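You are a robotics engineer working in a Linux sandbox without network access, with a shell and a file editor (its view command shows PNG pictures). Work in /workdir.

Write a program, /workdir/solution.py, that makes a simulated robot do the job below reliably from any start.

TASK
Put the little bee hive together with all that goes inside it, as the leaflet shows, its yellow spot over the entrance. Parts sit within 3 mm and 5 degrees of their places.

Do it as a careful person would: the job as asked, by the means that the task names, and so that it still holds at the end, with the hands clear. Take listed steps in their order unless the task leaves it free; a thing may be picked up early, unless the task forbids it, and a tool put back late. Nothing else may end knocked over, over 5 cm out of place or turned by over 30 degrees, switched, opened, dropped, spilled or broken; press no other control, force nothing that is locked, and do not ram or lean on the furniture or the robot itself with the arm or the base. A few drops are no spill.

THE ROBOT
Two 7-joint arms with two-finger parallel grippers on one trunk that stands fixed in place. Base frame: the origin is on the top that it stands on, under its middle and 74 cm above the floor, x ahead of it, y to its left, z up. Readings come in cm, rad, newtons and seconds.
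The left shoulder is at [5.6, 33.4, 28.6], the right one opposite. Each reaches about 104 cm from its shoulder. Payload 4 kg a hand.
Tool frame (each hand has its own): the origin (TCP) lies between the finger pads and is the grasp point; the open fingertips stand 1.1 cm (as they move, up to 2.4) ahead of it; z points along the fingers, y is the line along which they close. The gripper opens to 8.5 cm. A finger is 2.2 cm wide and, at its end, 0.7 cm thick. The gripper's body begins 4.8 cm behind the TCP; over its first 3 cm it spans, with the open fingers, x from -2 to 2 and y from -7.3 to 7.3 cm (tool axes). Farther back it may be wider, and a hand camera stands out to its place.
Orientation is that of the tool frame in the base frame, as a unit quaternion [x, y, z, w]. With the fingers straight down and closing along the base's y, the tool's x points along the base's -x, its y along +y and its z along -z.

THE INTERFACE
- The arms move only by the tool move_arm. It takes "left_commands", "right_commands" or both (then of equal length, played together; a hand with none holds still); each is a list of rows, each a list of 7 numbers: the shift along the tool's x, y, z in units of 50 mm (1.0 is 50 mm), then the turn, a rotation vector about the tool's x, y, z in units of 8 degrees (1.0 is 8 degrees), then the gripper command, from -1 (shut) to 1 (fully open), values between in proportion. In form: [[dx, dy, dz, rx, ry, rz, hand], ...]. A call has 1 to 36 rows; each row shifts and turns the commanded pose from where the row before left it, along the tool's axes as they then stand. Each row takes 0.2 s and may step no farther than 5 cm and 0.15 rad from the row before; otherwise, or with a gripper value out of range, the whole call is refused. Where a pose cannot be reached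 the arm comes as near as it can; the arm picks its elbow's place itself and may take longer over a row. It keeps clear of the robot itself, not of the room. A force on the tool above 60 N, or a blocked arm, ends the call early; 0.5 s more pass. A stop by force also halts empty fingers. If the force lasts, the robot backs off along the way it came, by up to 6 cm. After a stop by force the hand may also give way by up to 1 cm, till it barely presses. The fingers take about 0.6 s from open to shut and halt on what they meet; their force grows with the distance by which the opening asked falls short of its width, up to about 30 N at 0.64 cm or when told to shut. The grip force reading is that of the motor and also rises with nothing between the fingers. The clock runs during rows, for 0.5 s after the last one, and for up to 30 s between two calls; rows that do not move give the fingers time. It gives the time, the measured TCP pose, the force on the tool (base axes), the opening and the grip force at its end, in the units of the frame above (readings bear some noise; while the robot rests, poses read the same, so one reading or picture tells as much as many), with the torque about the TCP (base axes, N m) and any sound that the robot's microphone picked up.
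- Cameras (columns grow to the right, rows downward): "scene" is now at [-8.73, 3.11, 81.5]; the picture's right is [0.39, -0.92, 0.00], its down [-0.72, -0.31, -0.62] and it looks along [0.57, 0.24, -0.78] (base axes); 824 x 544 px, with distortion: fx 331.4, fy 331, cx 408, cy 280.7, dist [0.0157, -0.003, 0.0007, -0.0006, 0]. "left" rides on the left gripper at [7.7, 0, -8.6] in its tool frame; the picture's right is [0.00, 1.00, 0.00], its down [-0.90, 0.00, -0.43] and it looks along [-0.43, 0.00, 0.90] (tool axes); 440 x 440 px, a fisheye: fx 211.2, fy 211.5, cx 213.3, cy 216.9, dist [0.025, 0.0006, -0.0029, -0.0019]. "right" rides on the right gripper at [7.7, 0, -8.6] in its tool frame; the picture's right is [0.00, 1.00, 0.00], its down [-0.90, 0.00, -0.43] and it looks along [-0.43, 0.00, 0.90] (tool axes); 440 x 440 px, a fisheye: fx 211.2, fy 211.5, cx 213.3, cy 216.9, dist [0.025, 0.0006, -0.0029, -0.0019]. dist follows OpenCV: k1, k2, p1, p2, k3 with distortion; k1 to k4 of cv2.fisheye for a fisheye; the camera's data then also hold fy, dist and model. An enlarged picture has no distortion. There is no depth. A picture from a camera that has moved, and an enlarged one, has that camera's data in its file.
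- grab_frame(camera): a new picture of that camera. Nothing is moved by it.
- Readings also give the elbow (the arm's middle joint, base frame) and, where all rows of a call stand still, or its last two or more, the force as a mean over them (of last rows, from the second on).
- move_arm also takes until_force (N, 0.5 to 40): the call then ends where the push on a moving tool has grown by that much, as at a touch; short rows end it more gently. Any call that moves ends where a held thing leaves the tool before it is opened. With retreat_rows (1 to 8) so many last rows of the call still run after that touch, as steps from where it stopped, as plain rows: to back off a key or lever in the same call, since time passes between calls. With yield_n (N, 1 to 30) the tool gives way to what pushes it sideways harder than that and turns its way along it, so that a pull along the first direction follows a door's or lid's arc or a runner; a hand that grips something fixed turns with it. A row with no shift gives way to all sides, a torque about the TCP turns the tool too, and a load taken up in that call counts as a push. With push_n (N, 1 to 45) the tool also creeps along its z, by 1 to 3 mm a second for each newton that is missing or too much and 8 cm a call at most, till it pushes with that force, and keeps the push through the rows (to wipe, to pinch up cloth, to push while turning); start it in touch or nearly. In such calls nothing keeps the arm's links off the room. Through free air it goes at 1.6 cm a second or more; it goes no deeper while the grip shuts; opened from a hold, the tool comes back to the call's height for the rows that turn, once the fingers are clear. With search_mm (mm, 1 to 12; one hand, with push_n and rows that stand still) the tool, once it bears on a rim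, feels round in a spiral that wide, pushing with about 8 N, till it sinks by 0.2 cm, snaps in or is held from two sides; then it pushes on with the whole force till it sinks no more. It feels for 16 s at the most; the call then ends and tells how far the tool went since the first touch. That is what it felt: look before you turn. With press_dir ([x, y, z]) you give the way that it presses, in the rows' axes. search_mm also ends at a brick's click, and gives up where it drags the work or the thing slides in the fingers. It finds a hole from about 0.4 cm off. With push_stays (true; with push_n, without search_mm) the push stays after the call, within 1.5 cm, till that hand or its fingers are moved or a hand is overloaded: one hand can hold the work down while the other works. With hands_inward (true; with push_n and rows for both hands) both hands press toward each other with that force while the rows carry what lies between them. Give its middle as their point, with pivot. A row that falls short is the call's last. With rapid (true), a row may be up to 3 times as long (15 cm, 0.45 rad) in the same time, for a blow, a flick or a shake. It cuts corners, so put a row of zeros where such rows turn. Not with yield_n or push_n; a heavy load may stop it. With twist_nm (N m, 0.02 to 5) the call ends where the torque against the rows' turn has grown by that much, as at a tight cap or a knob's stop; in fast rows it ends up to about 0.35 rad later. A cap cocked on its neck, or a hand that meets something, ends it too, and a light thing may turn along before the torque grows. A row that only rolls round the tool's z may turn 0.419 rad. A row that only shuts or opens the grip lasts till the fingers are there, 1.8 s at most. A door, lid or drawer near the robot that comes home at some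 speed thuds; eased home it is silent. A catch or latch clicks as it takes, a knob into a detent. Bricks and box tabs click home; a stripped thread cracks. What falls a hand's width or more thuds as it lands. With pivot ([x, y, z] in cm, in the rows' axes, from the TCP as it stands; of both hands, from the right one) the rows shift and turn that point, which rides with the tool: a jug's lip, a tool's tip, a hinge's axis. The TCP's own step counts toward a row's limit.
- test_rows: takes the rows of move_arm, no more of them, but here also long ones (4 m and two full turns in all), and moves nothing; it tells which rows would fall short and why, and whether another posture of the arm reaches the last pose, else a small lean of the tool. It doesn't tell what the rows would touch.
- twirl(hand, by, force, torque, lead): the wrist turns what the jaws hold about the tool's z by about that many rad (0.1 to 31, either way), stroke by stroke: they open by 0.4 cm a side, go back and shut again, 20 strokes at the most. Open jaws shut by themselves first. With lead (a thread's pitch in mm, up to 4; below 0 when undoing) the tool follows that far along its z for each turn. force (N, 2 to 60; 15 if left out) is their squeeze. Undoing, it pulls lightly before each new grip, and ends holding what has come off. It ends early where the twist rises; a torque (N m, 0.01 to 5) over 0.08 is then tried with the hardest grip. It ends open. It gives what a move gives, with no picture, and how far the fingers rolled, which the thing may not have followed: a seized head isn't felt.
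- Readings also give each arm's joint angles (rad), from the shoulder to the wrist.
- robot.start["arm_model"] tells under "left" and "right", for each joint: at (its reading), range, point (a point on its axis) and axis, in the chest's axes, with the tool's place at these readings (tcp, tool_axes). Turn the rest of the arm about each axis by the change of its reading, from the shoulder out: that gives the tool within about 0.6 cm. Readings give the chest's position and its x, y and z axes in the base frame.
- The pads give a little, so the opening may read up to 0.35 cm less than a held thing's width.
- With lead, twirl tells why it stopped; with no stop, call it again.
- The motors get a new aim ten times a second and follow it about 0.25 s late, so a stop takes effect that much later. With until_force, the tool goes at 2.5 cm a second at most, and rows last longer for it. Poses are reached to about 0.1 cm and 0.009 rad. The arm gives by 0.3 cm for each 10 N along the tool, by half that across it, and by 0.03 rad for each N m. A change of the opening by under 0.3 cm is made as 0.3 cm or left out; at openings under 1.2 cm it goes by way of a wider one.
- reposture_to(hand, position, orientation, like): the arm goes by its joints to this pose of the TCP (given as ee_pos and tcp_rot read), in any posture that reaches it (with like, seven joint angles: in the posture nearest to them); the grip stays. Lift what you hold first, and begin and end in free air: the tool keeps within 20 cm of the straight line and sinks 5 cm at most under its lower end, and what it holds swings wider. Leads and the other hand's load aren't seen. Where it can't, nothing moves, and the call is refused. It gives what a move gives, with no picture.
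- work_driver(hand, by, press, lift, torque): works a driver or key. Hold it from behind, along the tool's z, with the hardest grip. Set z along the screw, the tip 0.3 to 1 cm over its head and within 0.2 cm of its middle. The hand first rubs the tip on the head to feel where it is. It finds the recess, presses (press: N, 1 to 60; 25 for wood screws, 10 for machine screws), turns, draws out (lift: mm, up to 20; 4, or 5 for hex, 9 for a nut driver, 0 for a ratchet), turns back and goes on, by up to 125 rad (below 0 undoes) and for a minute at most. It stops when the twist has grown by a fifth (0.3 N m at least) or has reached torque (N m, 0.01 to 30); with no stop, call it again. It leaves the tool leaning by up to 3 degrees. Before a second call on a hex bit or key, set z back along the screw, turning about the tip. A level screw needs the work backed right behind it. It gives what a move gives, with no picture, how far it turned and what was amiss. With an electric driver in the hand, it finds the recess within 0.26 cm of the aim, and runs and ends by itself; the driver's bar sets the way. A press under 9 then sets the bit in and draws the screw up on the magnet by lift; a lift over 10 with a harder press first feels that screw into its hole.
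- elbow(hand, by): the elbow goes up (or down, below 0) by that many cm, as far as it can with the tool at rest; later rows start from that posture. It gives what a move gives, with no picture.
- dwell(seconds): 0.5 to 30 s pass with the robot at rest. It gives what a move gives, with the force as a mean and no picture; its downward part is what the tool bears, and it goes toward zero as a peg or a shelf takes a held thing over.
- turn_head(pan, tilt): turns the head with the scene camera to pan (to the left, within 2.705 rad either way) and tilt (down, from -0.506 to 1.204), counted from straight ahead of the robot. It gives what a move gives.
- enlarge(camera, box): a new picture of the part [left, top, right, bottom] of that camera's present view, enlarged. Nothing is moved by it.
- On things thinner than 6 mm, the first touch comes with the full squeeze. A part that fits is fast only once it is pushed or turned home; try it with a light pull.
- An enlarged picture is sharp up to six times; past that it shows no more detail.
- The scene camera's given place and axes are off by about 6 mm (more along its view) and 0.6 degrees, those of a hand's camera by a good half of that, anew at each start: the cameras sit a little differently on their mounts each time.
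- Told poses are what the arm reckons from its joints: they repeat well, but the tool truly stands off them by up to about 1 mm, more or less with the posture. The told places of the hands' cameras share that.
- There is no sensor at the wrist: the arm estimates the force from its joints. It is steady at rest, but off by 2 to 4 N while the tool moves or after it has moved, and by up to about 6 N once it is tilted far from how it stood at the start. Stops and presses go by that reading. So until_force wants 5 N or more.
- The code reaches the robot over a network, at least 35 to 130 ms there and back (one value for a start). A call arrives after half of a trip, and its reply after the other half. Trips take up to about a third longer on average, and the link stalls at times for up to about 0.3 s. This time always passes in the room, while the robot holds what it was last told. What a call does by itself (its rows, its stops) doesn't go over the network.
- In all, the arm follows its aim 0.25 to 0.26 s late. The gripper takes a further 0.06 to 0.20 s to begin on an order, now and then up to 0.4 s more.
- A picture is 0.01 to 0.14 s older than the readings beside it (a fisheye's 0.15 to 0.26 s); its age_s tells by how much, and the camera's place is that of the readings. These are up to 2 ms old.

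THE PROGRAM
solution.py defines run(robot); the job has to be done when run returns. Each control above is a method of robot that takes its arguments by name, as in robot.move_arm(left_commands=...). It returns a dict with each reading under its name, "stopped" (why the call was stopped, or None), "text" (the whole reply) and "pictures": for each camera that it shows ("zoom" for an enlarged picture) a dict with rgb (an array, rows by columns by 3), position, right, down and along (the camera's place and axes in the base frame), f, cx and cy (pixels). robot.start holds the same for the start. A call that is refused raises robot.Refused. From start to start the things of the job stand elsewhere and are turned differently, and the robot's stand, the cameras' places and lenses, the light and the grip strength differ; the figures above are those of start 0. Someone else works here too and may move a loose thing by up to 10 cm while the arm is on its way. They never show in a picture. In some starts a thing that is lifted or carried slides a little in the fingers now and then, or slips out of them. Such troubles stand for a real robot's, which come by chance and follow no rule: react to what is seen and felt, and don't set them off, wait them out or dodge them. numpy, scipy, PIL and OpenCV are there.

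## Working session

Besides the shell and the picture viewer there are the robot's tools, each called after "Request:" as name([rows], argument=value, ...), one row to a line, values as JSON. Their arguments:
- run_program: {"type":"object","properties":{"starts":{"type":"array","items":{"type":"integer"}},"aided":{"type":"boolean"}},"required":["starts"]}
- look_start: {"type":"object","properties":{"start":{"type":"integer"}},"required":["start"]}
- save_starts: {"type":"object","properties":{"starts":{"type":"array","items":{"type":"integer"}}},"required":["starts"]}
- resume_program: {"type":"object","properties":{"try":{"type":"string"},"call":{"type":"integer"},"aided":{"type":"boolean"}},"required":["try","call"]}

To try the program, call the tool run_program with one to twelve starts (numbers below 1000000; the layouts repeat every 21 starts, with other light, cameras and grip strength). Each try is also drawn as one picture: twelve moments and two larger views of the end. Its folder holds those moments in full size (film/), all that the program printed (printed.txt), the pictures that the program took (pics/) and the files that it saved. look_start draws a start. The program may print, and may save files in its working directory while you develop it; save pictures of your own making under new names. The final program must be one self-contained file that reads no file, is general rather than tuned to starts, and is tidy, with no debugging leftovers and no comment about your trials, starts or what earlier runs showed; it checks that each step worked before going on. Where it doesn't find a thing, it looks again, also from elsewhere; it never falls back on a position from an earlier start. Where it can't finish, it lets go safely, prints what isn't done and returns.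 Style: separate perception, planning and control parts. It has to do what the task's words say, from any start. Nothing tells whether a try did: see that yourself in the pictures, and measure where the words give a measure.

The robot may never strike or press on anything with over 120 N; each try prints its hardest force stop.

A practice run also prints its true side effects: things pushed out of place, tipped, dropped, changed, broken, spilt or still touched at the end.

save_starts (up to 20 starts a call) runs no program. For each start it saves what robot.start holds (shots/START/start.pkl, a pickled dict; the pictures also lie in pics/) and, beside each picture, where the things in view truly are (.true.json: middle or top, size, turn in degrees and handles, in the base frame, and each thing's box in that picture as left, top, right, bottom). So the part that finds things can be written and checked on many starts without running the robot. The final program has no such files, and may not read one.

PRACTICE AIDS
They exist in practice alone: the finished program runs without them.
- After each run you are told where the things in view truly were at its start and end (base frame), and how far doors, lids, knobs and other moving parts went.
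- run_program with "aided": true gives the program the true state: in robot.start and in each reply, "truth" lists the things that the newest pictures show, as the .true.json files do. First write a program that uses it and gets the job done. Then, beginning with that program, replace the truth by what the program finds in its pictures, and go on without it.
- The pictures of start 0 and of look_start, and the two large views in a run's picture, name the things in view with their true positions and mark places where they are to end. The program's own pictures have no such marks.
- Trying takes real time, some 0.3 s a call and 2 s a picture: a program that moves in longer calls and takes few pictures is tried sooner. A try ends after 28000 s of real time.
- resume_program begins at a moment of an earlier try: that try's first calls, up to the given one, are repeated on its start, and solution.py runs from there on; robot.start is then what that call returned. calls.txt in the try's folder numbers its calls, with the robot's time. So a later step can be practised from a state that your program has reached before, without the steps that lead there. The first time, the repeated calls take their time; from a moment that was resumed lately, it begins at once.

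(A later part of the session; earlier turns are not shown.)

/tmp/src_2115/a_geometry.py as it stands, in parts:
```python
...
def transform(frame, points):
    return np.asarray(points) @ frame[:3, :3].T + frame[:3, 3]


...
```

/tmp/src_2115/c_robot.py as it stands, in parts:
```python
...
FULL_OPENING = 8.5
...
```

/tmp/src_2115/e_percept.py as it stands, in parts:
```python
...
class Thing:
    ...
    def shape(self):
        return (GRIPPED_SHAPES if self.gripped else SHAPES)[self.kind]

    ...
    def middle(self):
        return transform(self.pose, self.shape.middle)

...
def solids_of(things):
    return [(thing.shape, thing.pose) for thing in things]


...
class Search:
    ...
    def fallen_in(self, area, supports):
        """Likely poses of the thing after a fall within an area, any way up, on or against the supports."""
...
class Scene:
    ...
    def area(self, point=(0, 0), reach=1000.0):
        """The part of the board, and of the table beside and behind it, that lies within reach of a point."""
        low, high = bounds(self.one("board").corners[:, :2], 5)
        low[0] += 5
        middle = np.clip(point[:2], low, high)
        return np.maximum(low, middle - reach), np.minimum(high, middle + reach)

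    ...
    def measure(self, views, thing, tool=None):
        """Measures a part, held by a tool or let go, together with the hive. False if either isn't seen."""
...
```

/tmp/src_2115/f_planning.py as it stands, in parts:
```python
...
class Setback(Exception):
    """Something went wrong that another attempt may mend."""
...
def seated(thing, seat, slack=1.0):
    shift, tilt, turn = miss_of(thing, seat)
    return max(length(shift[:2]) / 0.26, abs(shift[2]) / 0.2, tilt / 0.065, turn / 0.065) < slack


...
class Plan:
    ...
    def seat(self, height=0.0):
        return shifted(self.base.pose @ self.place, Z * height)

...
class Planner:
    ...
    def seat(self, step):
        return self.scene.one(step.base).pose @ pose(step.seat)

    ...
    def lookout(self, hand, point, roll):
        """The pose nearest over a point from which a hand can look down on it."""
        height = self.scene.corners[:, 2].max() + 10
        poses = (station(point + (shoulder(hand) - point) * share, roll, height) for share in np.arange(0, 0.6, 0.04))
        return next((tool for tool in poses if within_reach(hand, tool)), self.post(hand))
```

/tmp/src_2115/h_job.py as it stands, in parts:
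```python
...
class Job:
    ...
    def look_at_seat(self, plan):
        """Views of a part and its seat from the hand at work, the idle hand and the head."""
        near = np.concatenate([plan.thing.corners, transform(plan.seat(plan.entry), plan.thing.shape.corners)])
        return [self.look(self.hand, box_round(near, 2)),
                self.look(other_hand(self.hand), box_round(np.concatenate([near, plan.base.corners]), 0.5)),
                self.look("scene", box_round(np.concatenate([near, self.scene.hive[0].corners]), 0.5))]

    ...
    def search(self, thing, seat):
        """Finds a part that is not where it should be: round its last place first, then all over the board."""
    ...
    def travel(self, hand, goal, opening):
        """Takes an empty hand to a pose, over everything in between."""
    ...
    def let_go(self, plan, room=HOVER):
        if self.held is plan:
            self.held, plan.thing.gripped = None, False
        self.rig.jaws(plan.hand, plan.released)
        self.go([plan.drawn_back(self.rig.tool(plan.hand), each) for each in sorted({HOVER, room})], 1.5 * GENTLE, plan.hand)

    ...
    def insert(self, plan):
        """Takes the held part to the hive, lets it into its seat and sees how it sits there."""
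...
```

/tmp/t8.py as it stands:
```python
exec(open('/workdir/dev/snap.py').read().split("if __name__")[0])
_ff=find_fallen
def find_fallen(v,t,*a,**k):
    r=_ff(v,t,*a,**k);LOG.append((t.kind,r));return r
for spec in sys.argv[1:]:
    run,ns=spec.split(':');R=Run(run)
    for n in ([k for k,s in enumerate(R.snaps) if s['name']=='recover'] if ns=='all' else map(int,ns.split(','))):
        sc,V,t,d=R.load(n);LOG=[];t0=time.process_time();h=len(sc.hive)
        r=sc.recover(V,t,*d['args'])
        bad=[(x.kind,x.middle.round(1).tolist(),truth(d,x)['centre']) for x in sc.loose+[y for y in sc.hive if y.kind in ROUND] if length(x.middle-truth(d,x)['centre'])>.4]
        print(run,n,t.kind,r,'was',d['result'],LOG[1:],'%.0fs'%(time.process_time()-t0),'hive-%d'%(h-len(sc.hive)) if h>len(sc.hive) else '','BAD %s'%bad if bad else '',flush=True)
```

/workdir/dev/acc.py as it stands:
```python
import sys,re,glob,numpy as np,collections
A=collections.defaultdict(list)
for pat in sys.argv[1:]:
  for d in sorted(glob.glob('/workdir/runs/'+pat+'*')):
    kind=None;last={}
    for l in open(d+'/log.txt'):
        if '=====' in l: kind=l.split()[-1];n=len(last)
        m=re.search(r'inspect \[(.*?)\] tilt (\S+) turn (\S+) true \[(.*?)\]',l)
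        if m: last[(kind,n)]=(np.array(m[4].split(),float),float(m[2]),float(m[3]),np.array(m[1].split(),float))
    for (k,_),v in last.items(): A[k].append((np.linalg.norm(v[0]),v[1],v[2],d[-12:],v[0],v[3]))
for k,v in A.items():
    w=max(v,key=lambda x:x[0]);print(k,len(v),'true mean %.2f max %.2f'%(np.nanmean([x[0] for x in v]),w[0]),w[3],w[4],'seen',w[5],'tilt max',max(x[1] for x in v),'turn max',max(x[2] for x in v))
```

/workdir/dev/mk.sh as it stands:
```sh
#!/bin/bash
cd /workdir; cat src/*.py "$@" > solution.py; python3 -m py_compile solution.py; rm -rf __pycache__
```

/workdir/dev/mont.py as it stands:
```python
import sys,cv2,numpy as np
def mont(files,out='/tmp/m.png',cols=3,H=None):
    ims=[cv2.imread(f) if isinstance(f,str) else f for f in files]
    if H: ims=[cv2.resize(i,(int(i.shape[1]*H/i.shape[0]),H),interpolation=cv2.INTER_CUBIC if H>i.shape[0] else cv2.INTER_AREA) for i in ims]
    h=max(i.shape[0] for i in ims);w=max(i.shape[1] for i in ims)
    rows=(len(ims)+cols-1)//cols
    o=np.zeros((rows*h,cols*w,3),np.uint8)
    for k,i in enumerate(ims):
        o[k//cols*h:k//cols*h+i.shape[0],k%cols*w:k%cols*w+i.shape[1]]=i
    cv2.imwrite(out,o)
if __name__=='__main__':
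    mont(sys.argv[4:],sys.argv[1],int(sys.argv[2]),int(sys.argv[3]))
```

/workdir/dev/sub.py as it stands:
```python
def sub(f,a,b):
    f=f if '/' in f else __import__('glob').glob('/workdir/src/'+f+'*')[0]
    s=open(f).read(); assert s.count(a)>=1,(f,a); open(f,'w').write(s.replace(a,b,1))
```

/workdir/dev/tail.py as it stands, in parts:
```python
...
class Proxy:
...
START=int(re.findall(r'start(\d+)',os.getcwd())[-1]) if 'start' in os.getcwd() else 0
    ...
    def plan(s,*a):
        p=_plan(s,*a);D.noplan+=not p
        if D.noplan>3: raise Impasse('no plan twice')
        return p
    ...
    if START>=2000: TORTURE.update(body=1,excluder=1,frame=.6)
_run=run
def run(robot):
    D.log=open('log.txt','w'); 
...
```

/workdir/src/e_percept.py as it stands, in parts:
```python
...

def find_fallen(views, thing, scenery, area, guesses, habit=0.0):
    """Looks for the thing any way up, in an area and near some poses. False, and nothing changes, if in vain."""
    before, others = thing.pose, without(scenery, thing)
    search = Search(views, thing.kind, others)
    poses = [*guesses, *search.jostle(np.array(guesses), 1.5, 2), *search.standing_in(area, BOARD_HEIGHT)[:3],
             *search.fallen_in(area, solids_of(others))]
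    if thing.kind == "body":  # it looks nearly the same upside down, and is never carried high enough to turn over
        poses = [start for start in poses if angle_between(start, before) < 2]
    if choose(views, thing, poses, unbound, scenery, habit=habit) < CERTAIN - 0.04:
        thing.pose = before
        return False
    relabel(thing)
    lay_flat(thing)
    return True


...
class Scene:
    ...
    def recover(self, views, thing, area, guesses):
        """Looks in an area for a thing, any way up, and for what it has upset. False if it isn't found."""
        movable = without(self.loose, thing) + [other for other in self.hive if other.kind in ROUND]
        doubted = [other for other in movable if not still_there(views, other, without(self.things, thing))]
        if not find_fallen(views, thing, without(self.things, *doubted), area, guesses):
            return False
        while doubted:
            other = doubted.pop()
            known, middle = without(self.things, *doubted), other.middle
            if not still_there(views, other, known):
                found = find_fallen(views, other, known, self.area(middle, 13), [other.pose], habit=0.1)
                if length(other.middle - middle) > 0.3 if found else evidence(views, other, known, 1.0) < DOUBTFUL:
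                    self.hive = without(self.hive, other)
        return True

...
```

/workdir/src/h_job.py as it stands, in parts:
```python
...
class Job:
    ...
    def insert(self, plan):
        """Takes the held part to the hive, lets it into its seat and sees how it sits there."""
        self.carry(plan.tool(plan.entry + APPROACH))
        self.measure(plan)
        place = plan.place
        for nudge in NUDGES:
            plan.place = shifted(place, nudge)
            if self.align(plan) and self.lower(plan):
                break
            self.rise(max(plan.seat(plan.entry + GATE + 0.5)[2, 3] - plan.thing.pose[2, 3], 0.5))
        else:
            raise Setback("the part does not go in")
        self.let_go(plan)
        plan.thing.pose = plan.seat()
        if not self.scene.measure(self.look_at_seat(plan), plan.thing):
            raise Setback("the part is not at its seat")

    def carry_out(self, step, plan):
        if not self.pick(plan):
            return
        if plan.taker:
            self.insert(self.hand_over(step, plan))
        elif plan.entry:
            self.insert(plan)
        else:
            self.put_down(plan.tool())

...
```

```bash
cd /workdir && python3 dev/acc.py 030_ ; awk '$1>=340 && $1<=420' runs/030_start2011/log.txt | cut -c1-230; echo; awk '$1>=1067 && $1<=1120' runs/030_start2008/log.txt | cut -c1-200; echo;  awk '$1>=675 && $1<=760' runs/030_start2013/log.txt | cut -c1-200
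```

```text
block 7 true mean 0.08 max 0.10 30_start2011 [-0.07 -0.07 -0.03] seen [ 0.   -0.01 -0.  ] tilt max 2.2 turn max 0.7
body 7 true mean 0.11 max 0.16 30_start2014 [-0.16 -0.   -0.04] seen [-0.07  0.04 -0.  ] tilt max 0.2 turn max 0.3
excluder 7 true mean 0.10 max 0.15 30_start2008 [-0.1   0.1   0.05] seen [ 0.15 -0.07 -0.05] tilt max 1.3 turn max 0.7
frame 28 true mean 0.09 max 0.15 30_start2014 [ 0.1  -0.1   0.05] seen [ 0.02 -0.01 -0.  ] tilt max 1.9 turn max 1.1
feeder 7 true mean 0.08 max 0.13 30_start2012 [-0.12  0.    0.05] seen [ 0.06  0.01 -0.01] tilt max 0.3 turn max 0.6
fondant 6 true mean 0.16 max 0.22 30_start2012 [ 0.2 -0.1  0. ] seen [-0.2   0.07  0.08] tilt max 3.1 turn max 1.9
crown 7 true mean 0.09 max 0.16 30_start2008 [0.11 0.1  0.05] seen [ 0.07  0.06 -0.07] tilt max 0.2 turn max 0.3
cork 7 true mean 0.09 max 0.12 30_start2014 [ 0.07 -0.1   0.  ] seen [ 0.07 -0.03 -0.02] tilt max 1.4 turn max 0.0
plug 7 true mean 0.11 max 0.19 30_start2009 [ 0.11  0.15 -0.05] seen [0.06 0.06 0.  ] tilt max 0.6 turn max 0.0
roof 7 true mean 0.09 max 0.11 30_start2009 [ 0.    0.1  -0.05] seen [ 0.    0.05 -0.04] tilt max 0.2 turn max 0.3
 343.9   #33 measure True excluder [57.13 16.09 22.07] [  -0.1    0.5 -179.4] moved [0.27 0.01 0.05] ev 0.85 [0.82, 0.85, 0.88] hive 0.83 true [57.1, 16.1, 22.0] y90.0 t0 err [ 0.03 -0.01  0.07] cpu 1.6
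 343.9    held miss [-0.13  0.02 13.92] tilt 0.3 turn 0.5 true [ 0.11  0.1  13.85]
 347.7    feel True [ 0.04 -0.07 -0.06] F [-1.3 -3.3 -0.2]
 347.7   #34 measure True excluder [57.01 16.05 20.32] [  0.3  -0.2 179.9] moved [-0.02  0.02  0.02] ev 0.82 [0.74, 0.83, 0.84] hive 0.83 true [57.0, 16.0, 20.3] y90.0 t0 err [0.01 0.05 0.02] cpu 1.6
 347.7    held miss [-0.04  0.02 12.17] tilt 0.2 turn 0.2 true [ 0.01  0.   12.15]
 347.7    settle [ 0.04 -0.01 -0.03] 0.006
 347.7  align True
 351.9    feel True [-0.   -0.    0.03] F [-1.4 -4.  -0.6]
 358.8    feel True [-0.05  0.02 -0.06] F [-0.1 -2.6  2.2]
 358.8  slide True
 360.6    feel True [ 0.01 -0.02  0.15] F [-1.4 -3.4  1.7]
 360.6   #35 measure True excluder [56.96 16.04  8.12] [   0.     0.8 -179.6] moved [-0.04 -0.03 -0.08] ev 0.80 [0.78, 0.86, 0.0] hive 0.81 true [56.9, 16.0, 8.1] y90.0 t0 err [0.06 0.04 0.02] cpu 1.5
 360.6    held miss [ 0.04  0.09 -0.03] tilt 0.5 turn 0.2 true [-0.08  0.   -0.05]
 360.6  lower True
 360.6  > let_go
 365.4   #36 measure True excluder [56.98 16.01  7.94] [   0.8    2.3 -179.2] moved [-0.02 -0.06 -0.21] ev 0.83 [0.62, 0.91, 0.83] hive 0.81 true [56.9, 16.1, 8.2] y90.0 t0 err [ 0.08 -0.09 -0.26] cpu 1.6
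 365.4 !! unseated excluder [ 0.07  0.23 -0.21] tilt 1.5 turn 0.6
 365.4  plan left [56.99 16.09  2.1 ] [ 1. -0.  1.] [-0. -0.  0.] w 0.4 open 2.4
 365.4  > pick
 377.3   #37 refresh cpu 2.1 [0.62 0.79 0.54 0.68 0.54 0.79 0.86 0.86 0.84 0.82 0.86 0.53 0.73 0.7  9.   0.22]
 377.3   #38 confirm True excluder [57.06 16.06  8.1 ] [  -0.2    2.9 -179.4] moved [0.08 0.05 0.15] ev 0.77 [0.74, 0.8, 0.77, 0.82]  true [56.9, 16.1, 8.2] y90.0 t0 err [ 0.16 -0.04 -0.1 ] cpu 1.2
 385.7    feel True [-0.01 -0.05  0.05] F [-0.7  2.1  5.3]
 385.7   #39 confirm True excluder [57.06 16.06  8.1 ] [  -0.2    2.9 -179.4] moved [0. 0. 0.] ev 0.57 [0.52, 0.6]  true [56.9, 16.1, 8.2] y90.0 t0 err [ 0.16 -0.04 -0.1 ] cpu 1.4
 388.3  grasped 0.37 33.1 F [-1.   3.5  5. ]
 388.3  > carry
 394.2    feel True [-0.06 -0.05  0.03] F [ 0.7 -0.5  0.2]
 395.8   #40 measure True excluder [56.8  16.07 22.05] [   0.6    0.3 -179.3] moved [-0.16 -0.07  0.04] ev 0.81 [0.85, 0.74, 0.86] hive 0.85 true [56.8, 16.1, 22.0] y90.0 t0 err [ 0.   -0.03  0.05] cpu 1.6
 395.8    held miss [ 0.16  0.03 13.9 ] tilt 0.4 turn 0.6 true [-0.13  0.   13.85]
 399.6    feel True [ 0.03 -0.04  0.02] F [1.  0.2 3.8]
 399.6   #41 measure True excluder [56.96 16.05 20.3 ] [   0.4    0.4 -178.8] moved [-0.02 -0.01 -0.06] ev 0.83 [0.85, 0.81, 0.82] hive 0.84 true [57.0, 16.1, 20.3] y91.0 t0 err [-0.04 -0.05  0.  ] cpu 1.6
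 399.6    held miss [-0.04  0.02 12.15] tilt 0.3 turn 0.1 true [ 0.07  0.   12.15]
 402.6    settle [-0.08 -0.06  0.05] 0.006
 402.6  align True
 405.0    feel True [ 0.02 -0.   -0.04] F [0.4 0.9 3.4]
 411.8    feel True [0.04 0.03 0.05] F [1.  1.  4.8]
 411.8  slide True
 413.6    feel True [ 0.02 -0.02  0.09] F [0.2 1.2 7. ]
 413.6   #42 measure True excluder [57.07 16.09  8.15] [   0.2    0.6 -178.3] moved [0.16 0.04 0.  ] ev 0.72 [0.83, 0.67, 0.76] hive 0.83 true [57.0, 16.1, 8.2] y91.0 t0 err [ 0.07 -0.01 -0.05] cpu 1.4
 413.6    held miss [-0.09  0.01 -0.  ] tilt 0.4 turn 0.5 true [0.07 0.   0.05]
 413.6  lower True
 413.6  > let_go
 418.4   #43 measure True excluder [57.12 16.12  8.13] [   0.     0.4 -178.6] moved [ 0.16  0.07 -0.02] ev 0.77 [0.76, 0.74, 0.85] hive 0.83 true [57.0, 16.1, 8.2] y91.0 t0 err [ 0.12  0.02 -0.07] cpu 1.5
 418.4  inspect [-0.14 -0.03 -0.02] tilt 0.3 turn 0.3 true [0.07 0.   0.05]
 418.4 ===== frame
 418.4  plan right [57.02 14.26  4.3 ] [  0. -15.   0.] [  0. -15.   1.] w 1.4 open 3.4
 418.4  > pick

1095.1   #128 refresh cpu 0.1 [0.7  9.   0.64 0.75 0.89 0.86 9.   9.   9.   9.   9.   9.   0.91 9.   0.83 0.87]
1095.1   #129 confirm True roof [50.05 46.91  4.5 ] [  0.   -0.  179.9] moved [-0.02  0.01 -0.  ] ev 0.80 [0.89, 0.75]  true [50.0, 47.0, 4.5] y90.0 t0 err [ 0.05 -0.09 -0.  ] cpu 0.7
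1100.0    feel True [-0.01 -0.   -0.01] F [-0.4  0.4  3.6]
1100.0   #130 confirm True roof [50.04 46.95  4.5 ] [  0.   -0.  179.9] moved [-0.01  0.04 -0.  ] ev 0.63 [0.79, 0.54]  true [50.0, 47.0, 4.5] y90.0 t0 err [ 0.04 -0.05 -0.  ] cpu 0.7
1101.9  grasped 1.8 23.7 F [-1.2  0.4  3. ]
1101.9  > carry
1103.3    feel True [ 0.07  0.02 -0.02] F [-0.4  0.2 -3.1]
1105.3    stop: stopped in row 8 (left hand): the held thing left the tool; the commanded pose is now the  [[0.2, -0.1, -0.8]]
1105.3 !! heard: thud
1105.3 !! Setback go the part slipped out
1105.3  > back_off
1107.6  > search
1117.6   #131 recover True roof [50.17 46.81  4.5 ] [  -0.    -0.  -179.6] moved [ 0.12 -0.07 -0.17] ev 0.75 [0.93, 0.86, 0.86, 0.57]  true [50.2, 46.9, 4.5] y90.0 t0 err [-0.03 -0.09  0.  ] cpu 17.5
1117.6 !! found roof [50.17 46.81  4.5 ] [  -0.    -0.  -179.6] rr [-0.03 -0.09  0.  ]
1117.6  plan left [52.11 17.93 12.7 ] [ -8.  -0. -90.] [ -8.  -0. -90.] w 1.76 open 3.76
1117.6  > pick

 675.2   #72 recover True frame [54.67 -0.27  6.18] [ -3.1 -83.7  -3.4] moved [ 0.81 -0.01 -0.07] ev 0.87 [0.94, 0.86, 0.84, 0.88]  true [54.8, -0.2, 6.2] y86.0 t84 err [-0.13 -0.07 -0.02] cpu 11.4
 675.2 !! found frame [54.67 -0.27  6.18] [ -3.1 -83.7  -3.4] rr [-0.13 -0.07 -0.02]
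 675.2  plan right [ 48.   -13.32  20.2 ] [ 0.  6. -4.] [ 47.  20. -82.] w 1.4 open 3.4 TAKER [ 49.74 -11.49  30.81] [-41.  -0. -73.] [ 0. -0. -0.]
 675.2  > pick
 694.0   #73 refresh cpu 0.2 [0.77 0.89 0.64 0.89 0.9  0.64 0.71 0.63 0.61 0.7  0.81 0.64 0.95 0.55 0.75 0.84]
 694.0   #74 confirm True frame [54.63 -0.27  6.18] [ -3.  -83.7  -3.3] moved [-0.04 -0.   -0.  ] ev 0.87 [0.89, 0.88, 0.82, 0.88]  true [54.8, -0.2, 6.2] y86.0 t84 err [-0.17 -0.07 -0.02] cpu 1.2
 701.0    feel True [-0.04 -0.    0.03] F [0.2 1.8 0.9]
 701.0   #75 confirm True frame [54.67 -0.25  6.18] [ -3.  -83.7  -3.4] moved [0.04 0.02 0.  ] ev 0.88 [0.84, 0.89]  true [54.8, -0.2, 6.2] y86.0 t84 err [-0.13 -0.05 -0.02] cpu 0.6
 703.1  grasped 1.41 25.0 F [0.2 1.8 0.8]
 703.1  > hand_over
 703.1  > carry
 704.5    feel True [-0.02 -0.03 -0.01] F [ 0.5  1.7 -1.9]
 715.6   #76 measure True frame [ 47.99 -10.2   23.91] [-35.  -26.6 -69.3] moved [-0.06 -0.17 -0.08] ev 0.93 [0.94, 0.82, 0.95] hive 0.79 true [48.1, -10.2, 23.9] y13.0 t41 err [-0.11 -0.    0.01] cpu
 722.7    feel True [0.05 0.07 0.05] F [-2.1  2.3 -1.1]
 722.7   #77 confirm True frame [ 48.05 -10.28  23.81] [-35.1 -26.5 -69.2] moved [ 0.05 -0.08 -0.1 ] ev 0.93 [0.84, 0.94]  true [48.1, -10.2, 23.9] y13.0 t41 err [-0.05 -0.08 -0.09] cpu 0.7
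 724.8  grasped 1.41 24.7 F [-0.6  3.4 -0.8]
 724.8  > let_go
 729.2 !! Setback hand_over there is no way for the hand
 729.2  > put_down
 729.2  > carry
 731.2    feel True [-0.02 -0.08  0.03] F [-1.9  1.4 -0.7]
 733.9    stop: stopped in row 11 (left hand): the held thing left the tool; the commanded pose is now the [[-3.0, 2.7, -1.8]]
 733.9 !! Setback go the part slipped out
 733.9  > back_off
 736.3  > search
 753.7   #78 recover True frame [51.29 -9.49  1.6 ] [-84.6  36.  -36. ] moved [ 3.45  0.81 -5.27] ev 0.85 [0.81, 0.92, 0.88, 0.82]  true [51.4, -9.5, 1.6] y-122.0 t90 err [-0.11  0.01 -0.  ] cpu 14.4
 753.7 !! found frame [51.29 -9.49  1.6 ] [-84.6  36.  -36. ] rr [-0.11  0.01 -0.  ]
 753.7  plan right [ 45.97 -12.99  20.47] [ 0. -0. 44.] [47. -7. 63.] w 0.53 open 2.5300000000000002 TAKER [ 43.18 -11.    26.12] [-38.  26. -16.] [ 0. -0. -0.]
 753.7  > pick
```

```bash
cd /workdir && grep -h "unseated" runs/02[5-9]*/log.txt runs/03*/log.txt | cut -c1-120; cat > /tmp/e2.py <<'EOF'
import sys; sys.path.insert(0,'dev')
from sub import sub
sub('e','''def find_fallen(views, thing, scenery, area, guesses, habit=0.0):
    """Looks for the thing any way up, in an area and near some poses. False, and nothing changes, if in vain."""
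''','''def find_fallen(views, thing, scenery, area, guesses, habit=0.0, ceiling=np.inf):
    """Looks for the thing any way up, in an area and near some poses. False, and nothing changes, if in vain."""
''')
sub('e','''             *search.fallen_in(area, solids_of(others))]
''','''             *search.fallen_in(area, solids_of(others))]
    poses = [start for start in poses if transform(start, thing.shape.middle)[2] < ceiling]
''')
sub('e','''                found = find_fallen(views, other, known, self.area(middle, 13), [other.pose], habit=0.1)
''','''                found = find_fallen(views, other, known, self.area(middle, 13), [other.pose], 0.1, middle[2] + 3)
''')
sub('h','''        self.let_go(plan)
        plan.thing.pose = plan.seat()
        if not self.scene.measure(self.look_at_seat(plan), plan.thing):
            raise Setback("the part is not at its seat")
''','''        self.let_go(plan)
        self.inspect(plan)

    def inspect(self, plan):
        """Sees how a part sits that has been let go; if it seems off its seat, once more from above."""
        plan.thing.pose = plan.seat()
        views = self.look_at_seat(plan)
        if self.scene.measure(views, plan.thing) and seated(plan.thing, plan.seat()):
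            return
        self.travel(self.hand, self.planner.lookout(self.hand, plan.thing.middle, 0), FULL_OPENING)
        plan.thing.pose = plan.seat()
        if not self.scene.measure(views + self.look_at_seat(plan), plan.thing):
            raise Setback("the part is not at its seat")
''')
sub('h','''"""Takes the held part to the hive, lets it into its seat and sees how it sits there."""''','''"""Takes the held part to the hive and lets it into its seat."""''')
EOF
python3 /tmp/e2.py; dev/mk.sh dev/tail.py; python3 dev/lint.py; OMP_NUM_THREADS=1 python3 /tmp/t8.py 023_start1109:30 023_start1105:145; cat src/a_geometry.py | head -40; cat src/c_robot.py src/d_view.py
```

```text
 365.8 !! unseated frame [-0.01 -0.26 -0.01] tilt 2.9 turn 0.1
 417.8 !! unseated frame [ 0.05 -0.28  0.01] tilt 2.8 turn 0.2
 461.9 !! unseated fondant [0.26 0.12 0.03] tilt 2.5 turn 0.1
 769.1 !! unseated fondant [-0.2   0.24  0.06] tilt 0.7 turn 0.1
1206.0 !! unseated fondant [-0.01 -0.08 -0.02] tilt 4.3 turn 1.0
 888.6 !! unseated fondant [0.07 0.06 0.  ] tilt 4.2 turn 0.1
 816.9 !! unseated fondant [ 0.19 -0.23 -0.05] tilt 3.3 turn 0.0
 365.4 !! unseated excluder [ 0.07  0.23 -0.21] tilt 1.5 turn 0.6
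undefined []
unused []
unused attrs []
unknown attrs ['vertices', 'default_rng', 'equations', 'start', 'move_arm', 'reposture_to', 'turn_head', 'Refused', 'simplices', 'neighbors', 'points', 'enlarge', 'grab_frame']
long lines [] lines 2211
023_start1109 30 excluder True was True [('roof', False)] 25s  
023_start1105 145 plug True was True [('roof', True)] 22s  
"""Puts a little bee hive together with two arms and three cameras.

Lengths are in cm and angles in rad. A pose is a 4 x 4 matrix in the base frame.
The sections are: geometry, the kit, perception, planning, control and the job.
"""
from contextlib import suppress
from dataclasses import dataclass, field, replace
from functools import cached_property, lru_cache
from itertools import chain, cycle, islice, permutations, product

import cv2
import numpy as np
from scipy.spatial import ConvexHull
from scipy.spatial.transform import Rotation

# ======================================================================== geometry

X, Y, Z = np.eye(3)


def pose(position=(0, 0, 0), turn=(0, 0, 0)):
    """The pose with this position and this rotation vector or matrix."""
    turn = np.asarray(turn, float)
    result = np.eye(4)
    result[:3, :3] = turn if turn.ndim == 2 else cv2.Rodrigues(turn)[0]
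    result[:3, 3] = position
    return result


def inverse(frame):
    return pose(-frame[:3, :3].T @ frame[:3, 3], frame[:3, :3].T)


def transform(frame, points):
    return np.asarray(points) @ frame[:3, :3].T + frame[:3, 3]


def shifted(frame, shift):
    return pose(shift) @ frame



# ======================================================================== the robot's build

HANDS = {"left": 1, "right": -1}
UPPER_ARM, FOREARM, WRIST_TO_TCP, ARM_RADIUS = 42.1, 31.4, 31.0, 5.5
FULL_OPENING = 8.5
FACING = pose(turn=np.diag([1.0, -1.0, -1.0]))  # fingers down, the hand's camera on the far side
CAMERA_POD = Shape([box((3, 10.3), span(2.6), (-13.5, -8.0), "robot")])


def other_hand(hand):
    return "right" if hand == "left" else "left"


def shoulder(hand):
    return np.array([6.0, 33.2 * HANDS[hand], 28.6])


def parked(hand):
    """A pose high up at the side, where the arm is free to swing."""
    return pose((52, 42 * HANDS[hand], 34), -0.26 * Y) @ FACING


def fingertip(opening):
    """How far the fingertips stand ahead of the TCP."""
    return np.sqrt(5.67 ** 2 - (opening / 2 - 0.55) ** 2) - 3.2


@lru_cache(maxsize=None)
def gripper(opening):
    half, tip = opening / 2, fingertip(opening)
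    links = np.array([(half + 0.1, tip - 3.5), (half + 2.5, tip - 3.5), (max(half + 3.2, 6.8), -6.0),
                      (6.8, -9.5), (0, -9.5), (max(half - 2.2, 0), -4.6)])
    solids = [box(span(2.6), span(4.3), (-9, -4.8), "robot"),
              box((-5.4, -3), span(1.7), (-12.3, -8.4), "robot"),
              prism(2, (-WRIST_TO_TCP, -8.3), circle(4.6, corners=12), "robot"),
              prism(2, span(6, -WRIST_TO_TCP), circle(6.5, corners=12), "robot")]
    for side in SIDES:
        solids += [box(span(1.1), span(0.35, side * (half + 0.35)), (tip - 3.75, tip), "robot"),
                   box(span(0.75), span(0.71, side * (half + 0.71)), (tip - 3.75, tip - 0.65), "robot"),
                   prism(0, span(2), links * (side, 1), "robot")]
    return Shape(solids)


def hand_solids(tool, opening, with_pod=True):
    return [(gripper(round(float(opening), 1)), tool)] + [(CAMERA_POD, tool)] * with_pod


def wrist_of(tool):
    return transform(tool, -WRIST_TO_TCP * Z)


def lean_and_roll(tool):
    """Splits an orientation into a lean of the fingers from straight down and a roll from FACING."""
    axis = np.cross(-Z, tool[:3, 2])
    lean = unit(axis) * np.arctan2(length(axis), -tool[2, 2])
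    upright = pose(turn=-lean) @ tool
    return np.append(lean, np.arctan2(upright[1, 0], upright[0, 0]))


def tool_pose(position, angles):
    """The inverse of lean_and_roll."""
    return pose(position, angles[:3]) @ pose(turn=Z * angles[3]) @ FACING


def between(start, end, share):
    """A pose on the way from one to another; the wrist never rolls through its stop."""
    mix = lambda one, other: one + (other - one) * share
    return tool_pose(mix(start[:3, 3], end[:3, 3]), mix(lean_and_roll(start), lean_and_roll(end)))


def within_reach(hand, tool):
    """Whether the arm gets to a pose with its elbow high and ahead, and its wrist's joints well within range."""
    line = wrist_of(tool) - shoulder(hand)
    distance, way = length(line), unit(line)
    if not 28 < distance < UPPER_ARM + FOREARM - 1.5:
        return False
    along = (UPPER_ARM ** 2 - FOREARM ** 2 + distance ** 2) / (2 * distance)
    upper_arm = way * along + unit(Z - way * way[2]) * np.sqrt(UPPER_ARM ** 2 - along ** 2)
    forearm = unit(line - upper_arm)
    x, y, z = forearm @ tool[:3, :3]
    downward = unit(tool[:3, 2] - forearm * z) @ unit(forearm * forearm[2] - Z)
    return upper_arm[:2] @ unit(line[:2]) > 3 and -0.39 < z < 0.95 and downward > -0.6 \
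        and max(abs(np.arctan2(y, x)), abs(lean_and_roll(tool)[3])) < 2.7


# ======================================================================== perception

class Lens:
    """Maps points in a camera's frame to pixels and back."""

    def __init__(self, picture):
        self.focal = np.array([picture["f"], picture.get("fy", picture["f"])])
        self.centre = np.array([picture["cx"], picture["cy"]])
        self.size = np.array(picture["rgb"].shape[1::-1])
        self.fisheye = picture.get("model") == "fisheye"
        self.dist = picture.get("dist")

    def pixels(self, points):
        x, y, z, k = points[..., 0], points[..., 1], points[..., 2], self.dist
        if self.fisheye:
            radius = np.hypot(x, y) + 1e-9
            angle = np.minimum(np.arctan2(radius, z), 1.5)
            scale = angle * np.polyval([*k[::-1], 1], angle * angle) / radius
            x, y = x * scale, y * scale
        else:
            x, y = x / np.maximum(z, 1e-3), y / np.maximum(z, 1e-3)
            if k is not None:
                r2 = np.minimum(x * x + y * y, 4)
                scale = np.polyval([k[4], k[1], k[0], 1], r2)
                x, y = (x * scale + 2 * k[2] * x * y + k[3] * (r2 + 2 * x * x),
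                        y * scale + k[2] * (r2 + 2 * y * y) + 2 * k[3] * x * y)
        return np.stack([x, y], -1) * self.focal + self.centre

    def rays(self, pixels):
        flat = (pixels - self.centre) / self.focal
        for _ in range(5):
            radius = np.minimum(length(flat)[..., None], 1.5) + 1e-9
            rays = np.concatenate([unit(flat) * np.sin(radius), np.cos(radius)] if self.fisheye
                                  else [flat, np.ones_like(radius)], -1)
            flat = flat + (pixels - self.pixels(rays)) / self.focal
        return unit(rays)

    def shows(self, pixels):
        inside = ((pixels > 4) & (pixels < self.size - 5)).all(-1)
        return inside & (length(pixels - self.centre) < 1.03 * self.focal[0]) if self.fisheye else inside

    def window(self, points):
        """The box to enlarge so that it shows these points, or None if the plain picture does as well."""
        flat = points[:, :2] / np.maximum(points[:, 2:], 1e-3)
        low, high = flat.min(0), flat.max(0)
        half = self.size / 2 * max(((high - low) / self.size).max(), 1 / (6 * self.focal[0]))
        if self.size[0] / (2 * half[0]) < 1.15 * self.focal[0]:
            return None
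        grid = np.stack(np.meshgrid(steps(1, 0.5), steps(1, 0.5)), -1) * half + (low + high) / 2
        pixels = self.pixels(np.dstack([grid, np.ones(grid.shape[:2])]))
        first = np.maximum([pixels[:, 0, 0].max(), pixels[0, :, 1].max()], 0)
        last = np.minimum([pixels[:, -1, 0].min(), pixels[-1, :, 1].min()], self.size)
        return [int(value) for value in (*first, *last)] if (last - first > 20).all() else None


def camera_pose(picture):
    axes = Rotation.from_matrix(np.c_[picture["right"], picture["down"], picture["along"]])
    return pose(picture["position"], axes.as_matrix())
```

```bash
cd /workdir && python3 - <<'EOF'
s=open('dev/tail.py').read()
s=s.replace("_run=run\n","""if 9100<=START<9200:
    _inspect,_seated=Job.inspect,seated
    def inspect(s,plan):
        def once(*a,**k):
            globals()['seated']=_seated;return False
        globals()['seated']=once
        try: _inspect(s,plan)
        finally: globals()['seated']=_seated
    Job.inspect=inspect
_run=run
""")
open('dev/tail.py','w').write(s)
EOF
dev/mk.sh dev/tail.py; python3 -c "
for s in (9100,9101,9102,9103,9104,9105): print(s,s%21)"
```

```text
9100 7
9101 8
9102 9
9103 10
9104 11
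9105 12
```

Request:
run_program(starts=[9100,9102,9105], aided=true)

```text
start 9100: the program ran to its end; ended at 683 s after 448 calls; force stops 0; side effects: none; picture: runs/031_start9100/film.png
truly, at the start (base frame, cm): entrance block middle [69.5, 13.5, 1.6], turned 90.0 degrees; hive body middle [49.5, -9.0, 5.9], turned 90.0 degrees; wax frame middle [66.5, -21.0, 6.0], turned 90.0 degrees; wax frame middle [66.5, -16.0, 6.0], turned 90.0 degrees; wax frame middle [66.5, -11.0, 6.0], turned 90.0 degrees; wax frame middle [66.5, -6.0, 6.0], turned 90.0 degrees; queen excluder middle [66.5, -1.0, 7.0], turned 90.0 degrees; frame feeder middle [67.0, 34.0, 4.7], turned 90.0 degrees; fondant block middle [68.0, 5.5, 4.3], turned 90.0 degrees; crown board middle [67.0, 50.0, 2.8], turned 90.0 degrees; queen cell plug middle [69.5, 22.0, 3.0], turned 90.0 degrees; feed hole cork middle [69.5, 27.2, 2.0], turned 90.0 degrees; hive roof middle [50.0, 47.0, 4.5], turned 90.0 degrees; hive leaflet middle [29.7, 23.4, 13.3], turned 94.0 degrees; hive floor middle [53.2, 18.0, 2.7], turned 90.0 degrees; hive board middle [58.0, 18.0, 1.8], turned 90.0 degrees
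truly, at the end (base frame, cm): hive body middle [52.1, 18.0, 8.5], turned 90.0 degrees; hive roof middle [52.1, 18.1, 16.3], turned 90.0 degrees; hive leaflet middle [29.7, 23.4, 13.3], turned 94.0 degrees; hive floor middle [53.3, 18.0, 2.7], turned 90.0 degrees; hive board middle [58.0, 18.0, 1.8], turned 90.0 degrees
The hive is together.
t 683 pics 255 cpu 206

start 9102: the program ran to its end; ended at 707 s after 454 calls; force stops 0; side effects: none; picture: runs/031_start9102/film.png
truly, at the start (base frame, cm): entrance block middle [69.5, 13.5, 1.6], turned 90.0 degrees; hive body middle [49.5, -9.0, 5.9], turned 90.0 degrees; wax frame middle [66.5, -21.0, 6.0], turned 90.0 degrees; wax frame middle [66.5, -16.0, 6.0], turned 90.0 degrees; wax frame middle [66.5, -11.0, 6.0], turned 90.0 degrees; wax frame middle [66.5, -6.0, 6.0], turned 90.0 degrees; queen excluder middle [66.5, -1.0, 7.0], turned 90.0 degrees; frame feeder middle [67.0, 34.0, 4.7], turned 90.0 degrees; fondant block middle [68.0, 5.5, 4.3], turned 90.0 degrees; crown board middle [67.0, 50.0, 2.8], turned 90.0 degrees; queen cell plug middle [69.5, 22.0, 3.0], turned 90.0 degrees; feed hole cork middle [69.5, 27.2, 2.0], turned 90.0 degrees; hive roof middle [50.0, 47.0, 4.5], turned 90.0 degrees; hive leaflet middle [28.3, 26.0, 13.3], turned 84.0 degrees; hive floor middle [53.3, 18.0, 2.7], turned 90.0 degrees; hive board middle [58.0, 18.0, 1.8], turned 90.0 degrees
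truly, at the end (base frame, cm): hive body middle [52.1, 18.0, 8.5], turned 90.0 degrees; hive roof middle [52.2, 18.1, 16.3], turned 90.0 degrees; hive leaflet middle [28.3, 26.0, 13.3], turned 84.0 degrees; hive floor middle [53.3, 18.0, 2.7], turned 90.0 degrees; hive board middle [58.0, 18.0, 1.8], turned 90.0 degrees
The hive is together.
t 707 pics 255 cpu 209
504 unseated fondant [-0.15 -0.16  0.07] tilt 4.0 turn 1.5
504 no plan

start 9105: the program ran to its end; ended at 697 s after 463 calls; force stops 0; side effects: none; picture: runs/031_start9105/film.png
truly, at the start (base frame, cm): entrance block middle [69.5, 13.5, 1.6], turned 90.0 degrees; hive body middle [49.5, -9.0, 5.9], turned 90.0 degrees; wax frame middle [66.5, -21.0, 6.0], turned 90.0 degrees; wax frame middle [66.5, -16.0, 6.0], turned 90.0 degrees; wax frame middle [66.5, -11.0, 6.0], turned 90.0 degrees; wax frame middle [66.5, -6.0, 6.0], turned 90.0 degrees; queen excluder middle [66.5, -1.0, 7.0], turned 90.0 degrees; frame feeder middle [67.0, 34.0, 4.7], turned 90.0 degrees; fondant block middle [68.0, 5.5, 4.3], turned 90.0 degrees; crown board middle [67.0, 50.0, 2.8], turned 90.0 degrees; queen cell plug middle [69.5, 22.0, 3.0], turned 90.0 degrees; feed hole cork middle [69.5, 27.2, 2.0], turned 90.0 degrees; hive roof middle [50.0, 47.0, 4.5], turned 90.0 degrees; hive leaflet middle [28.2, 25.7, 13.3], turned 96.0 degrees; hive floor middle [53.3, 18.0, 2.7], turned 90.0 degrees; hive board middle [58.0, 18.0, 1.8], turned 90.0 degrees
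truly, at the end (base frame, cm): hive body middle [52.1, 17.9, 8.5], turned 90.0 degrees; hive roof middle [52.1, 17.9, 16.3], turned 90.0 degrees; hive leaflet middle [28.2, 25.7, 13.3], turned 96.0 degrees; hive floor middle [53.3, 18.0, 2.7], turned 90.0 degrees; hive board middle [58.0, 18.0, 1.8], turned 90.0 degrees
The hive is together.
t 697 pics 255 cpu 206
```

```bash
cd /workdir; python3 dev/acc.py 031_; for r in runs/031_*; do grep "measure .* fondant" $r/log.txt | tail -1 | cut -c1-230; done; ls runs/031_start9102 runs/031_start9102/pics | head -20; grep -h "measure .* fondant" runs/031_start9102/log.txt | tail -2 | cut -c1-20
```

```text
block 3 true mean 0.11 max 0.17 31_start9105 [-0.06 -0.16 -0.03] seen [ 0.02  0.07 -0.02] tilt max 2.3 turn max 0.6
body 3 true mean 0.12 max 0.18 31_start9100 [ 0.14  0.1  -0.04] seen [ 0.05  0.04 -0.04] tilt max 0.2 turn max 0.2
excluder 3 true mean 0.07 max 0.11 31_start9100 [-0.1  -0.    0.05] seen [ 0.01 -0.04 -0.03] tilt max 1.5 turn max 0.4
frame 12 true mean 0.09 max 0.15 31_start9100 [-0.1   0.1   0.05] seen [-0.08  0.01 -0.01] tilt max 0.3 turn max 0.7
feeder 3 true mean 0.05 max 0.05 31_start9100 [-0.    0.    0.05] seen [ 0.04 -0.   -0.02] tilt max 0.1 turn max 0.6
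fondant 2 true mean 0.11 max 0.22 31_start9105 [-0.2  0.1 -0. ] seen [-0.13  0.21  0.03] tilt max 2.9 turn max 1.6
crown 3 true mean 0.10 max 0.14 31_start9100 [-0.09  0.1   0.05] seen [-0.04  0.04 -0.03] tilt max 0.2 turn max 0.3
cork 3 true mean 0.11 max 0.14 31_start9105 [ 0.1  0.1 -0. ] seen [ 0.04  0.01 -0.02] tilt max 0.5 turn max 0.0
plug 3 true mean 0.12 max 0.19 31_start9100 [ 0.1  -0.15 -0.05] seen [0.08 0.07 0.01] tilt max 0.8 turn max 0.0
roof 3 true mean 0.07 max 0.11 31_start9102 [ 0.1  -0.   -0.05] seen [ 0.05 -0.01 -0.05] tilt max 0.2 turn max 0.2
 486.1   #74 measure True fondant [52.04 23.94 10.72] [  -0.9   -4.4 -177.8] moved [-0.04 -0.04  0.07] ev 0.71 [0.62, 0.94, 0.64, 0.64, 0.94, 0.65] hive 0.83 true [52.1, 24.0, 10.7] y90.0 t0 err [-0.06 -0.06  0.02] cpu 2.8
 503.8   #74 measure True fondant [52.14 23.83 10.73] [  -1.5   -6.  -178.4] moved [ 0.11 -0.07  0.08] ev 0.68 [0.62, 0.91, 0.66, 0.51, 0.92, 0.67] hive 0.82 true [52.1, 24.0, 10.7] y89.0 t0 err [ 0.04 -0.17  0.03] cpu 3.1
 497.5   #74 measure True fondant [51.94 23.99 10.69] [-2.9 -0.   0.6] moved [-0.13  0.05  0.04] ev 0.80 [0.64, 0.97, 0.85, 0.74, 0.97, 0.89] hive 0.81 true [51.9, 24.0, 10.7] y91.0 t0 err [ 0.04 -0.01 -0.01] cpu 3.1
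runs/031_start9102:
calls.txt
film
film.png
log.txt
pics
printed.txt
snaps.pkl
solution.py

runs/031_start9102/pics:
000_left.json
000_left.png
000_right.json
000_right.png
000_scene.json
000_scene.png
007_scene.json
007_scene.png
008_zoom.json
 498.9   #73 measure
 503.8   #74 measure
```

View /workdir/runs/031_start9102/film.png

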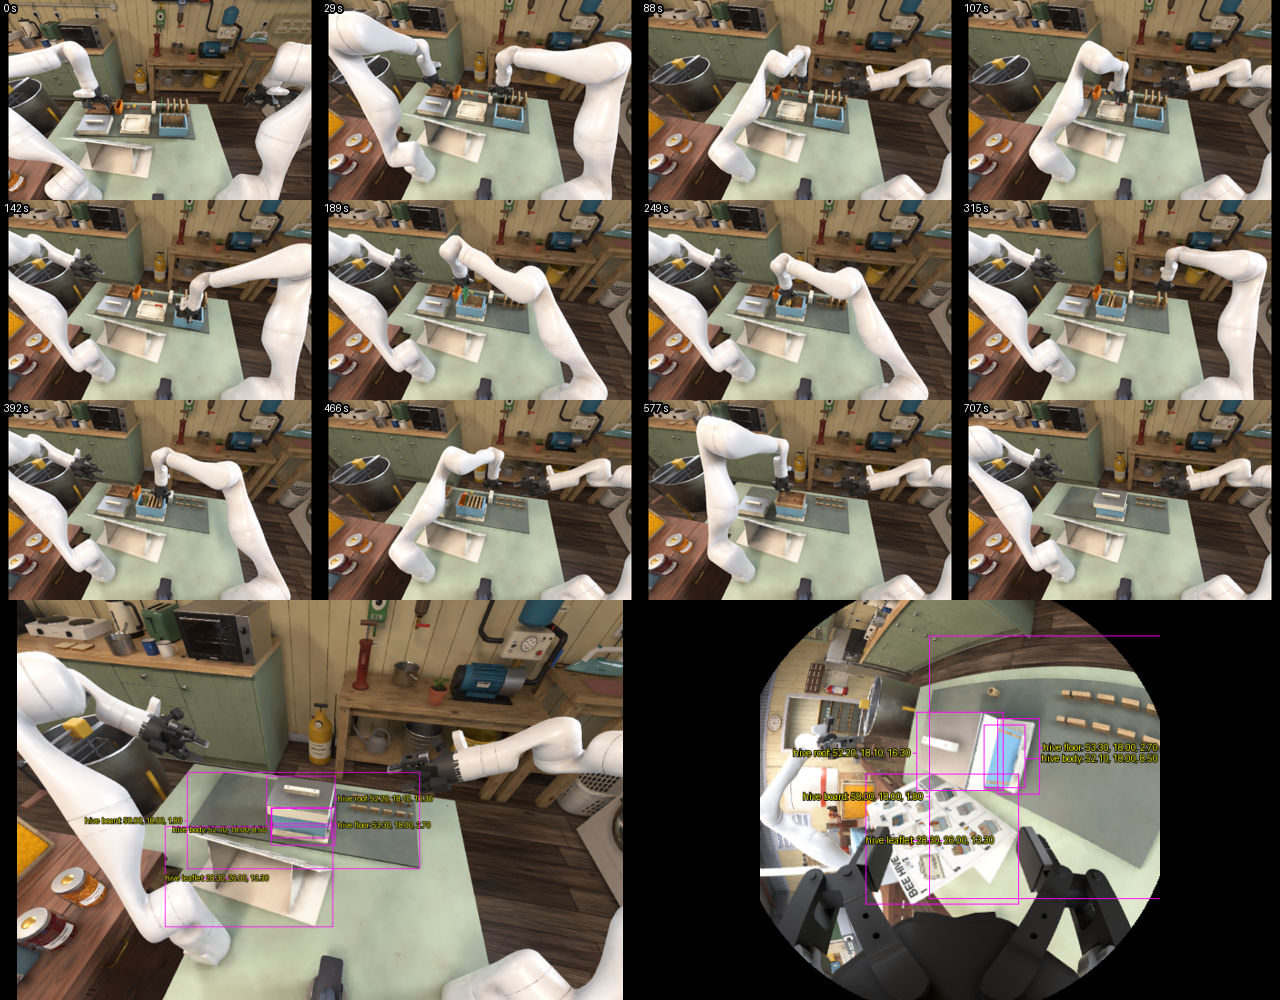

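```bash
cd /workdir && OMP_NUM_THREADS=1 python3 dev/snap.py 031_start9102 74 74; python3 -c "
from PIL import Image; print(Image.open('/tmp/m.png').size)"; cat dev/snap.py | tail -25
```

```text
(1200, 1600)
        for c,e in d['mounts'].items(): sc.mounts[c].error=e.copy()
        V=[]
        for m in d['views']:
            pic=dict(m['pic'],rgb=np.ascontiguousarray(cv2.imread(s.crc[m['crc']])[...,::-1]))
            V.append(View(pic,sc.mounts[m['cam']],[x for h in HANDS for x in hand_solids(m['tools'][h],m['widths'][h],h!=m['cam'])],m['limbs']));V[-1].meta=m
        return sc,V,(sc.things[d['thing']] if d['thing'] is not None else None),d
def truth(d,thing):
    c=[t for t in d['truth'] if NAMES.get(t['name'])==thing.kind]
    return min(c,key=lambda t:length(np.array(t['centre'])-thing.middle)) if c else dict(centre=[np.nan]*3,tilt=0,yaw=0)
def draw(view,things,scenery,scale=1,crop=None):
    im=cv2.resize(view.rgb[...,::-1],None,fx=scale,fy=scale,interpolation=cv2.INTER_CUBIC)
    for k,t in enumerate(things):
        P,_=view.edges_of(t,scenery)
        for u in (view.project(P)+.5)*scale-.5: cv2.circle(im,tuple((u*16).round().astype(int)),12,(255,0,255) if k==0 else (255,255,0),-1,cv2.LINE_AA,4)
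    if crop:
        u=view.project(things[0].middle)*scale;r=int(max(view.scale(things[0].middle)*things[0].shape.radius*crop*scale,30))
        im=cv2.getRectSubPix(im,(2*r,2*r),tuple(map(float,u)))
    return im
def show(run,ns,out='/tmp/m.png',crop=1.3,H=400,cols=3):
    R=Run(run);ims=[]
    for n in ns:
        sc,V,t,d=R.load(n,True)
        ims+=[draw(v,[t]+without(sc.hive,t),sc.things,2,crop) for v in V]
    mont(ims,out,cols,H)
if __name__=='__main__': show(sys.argv[1],list(map(int,sys.argv[2:])))
```

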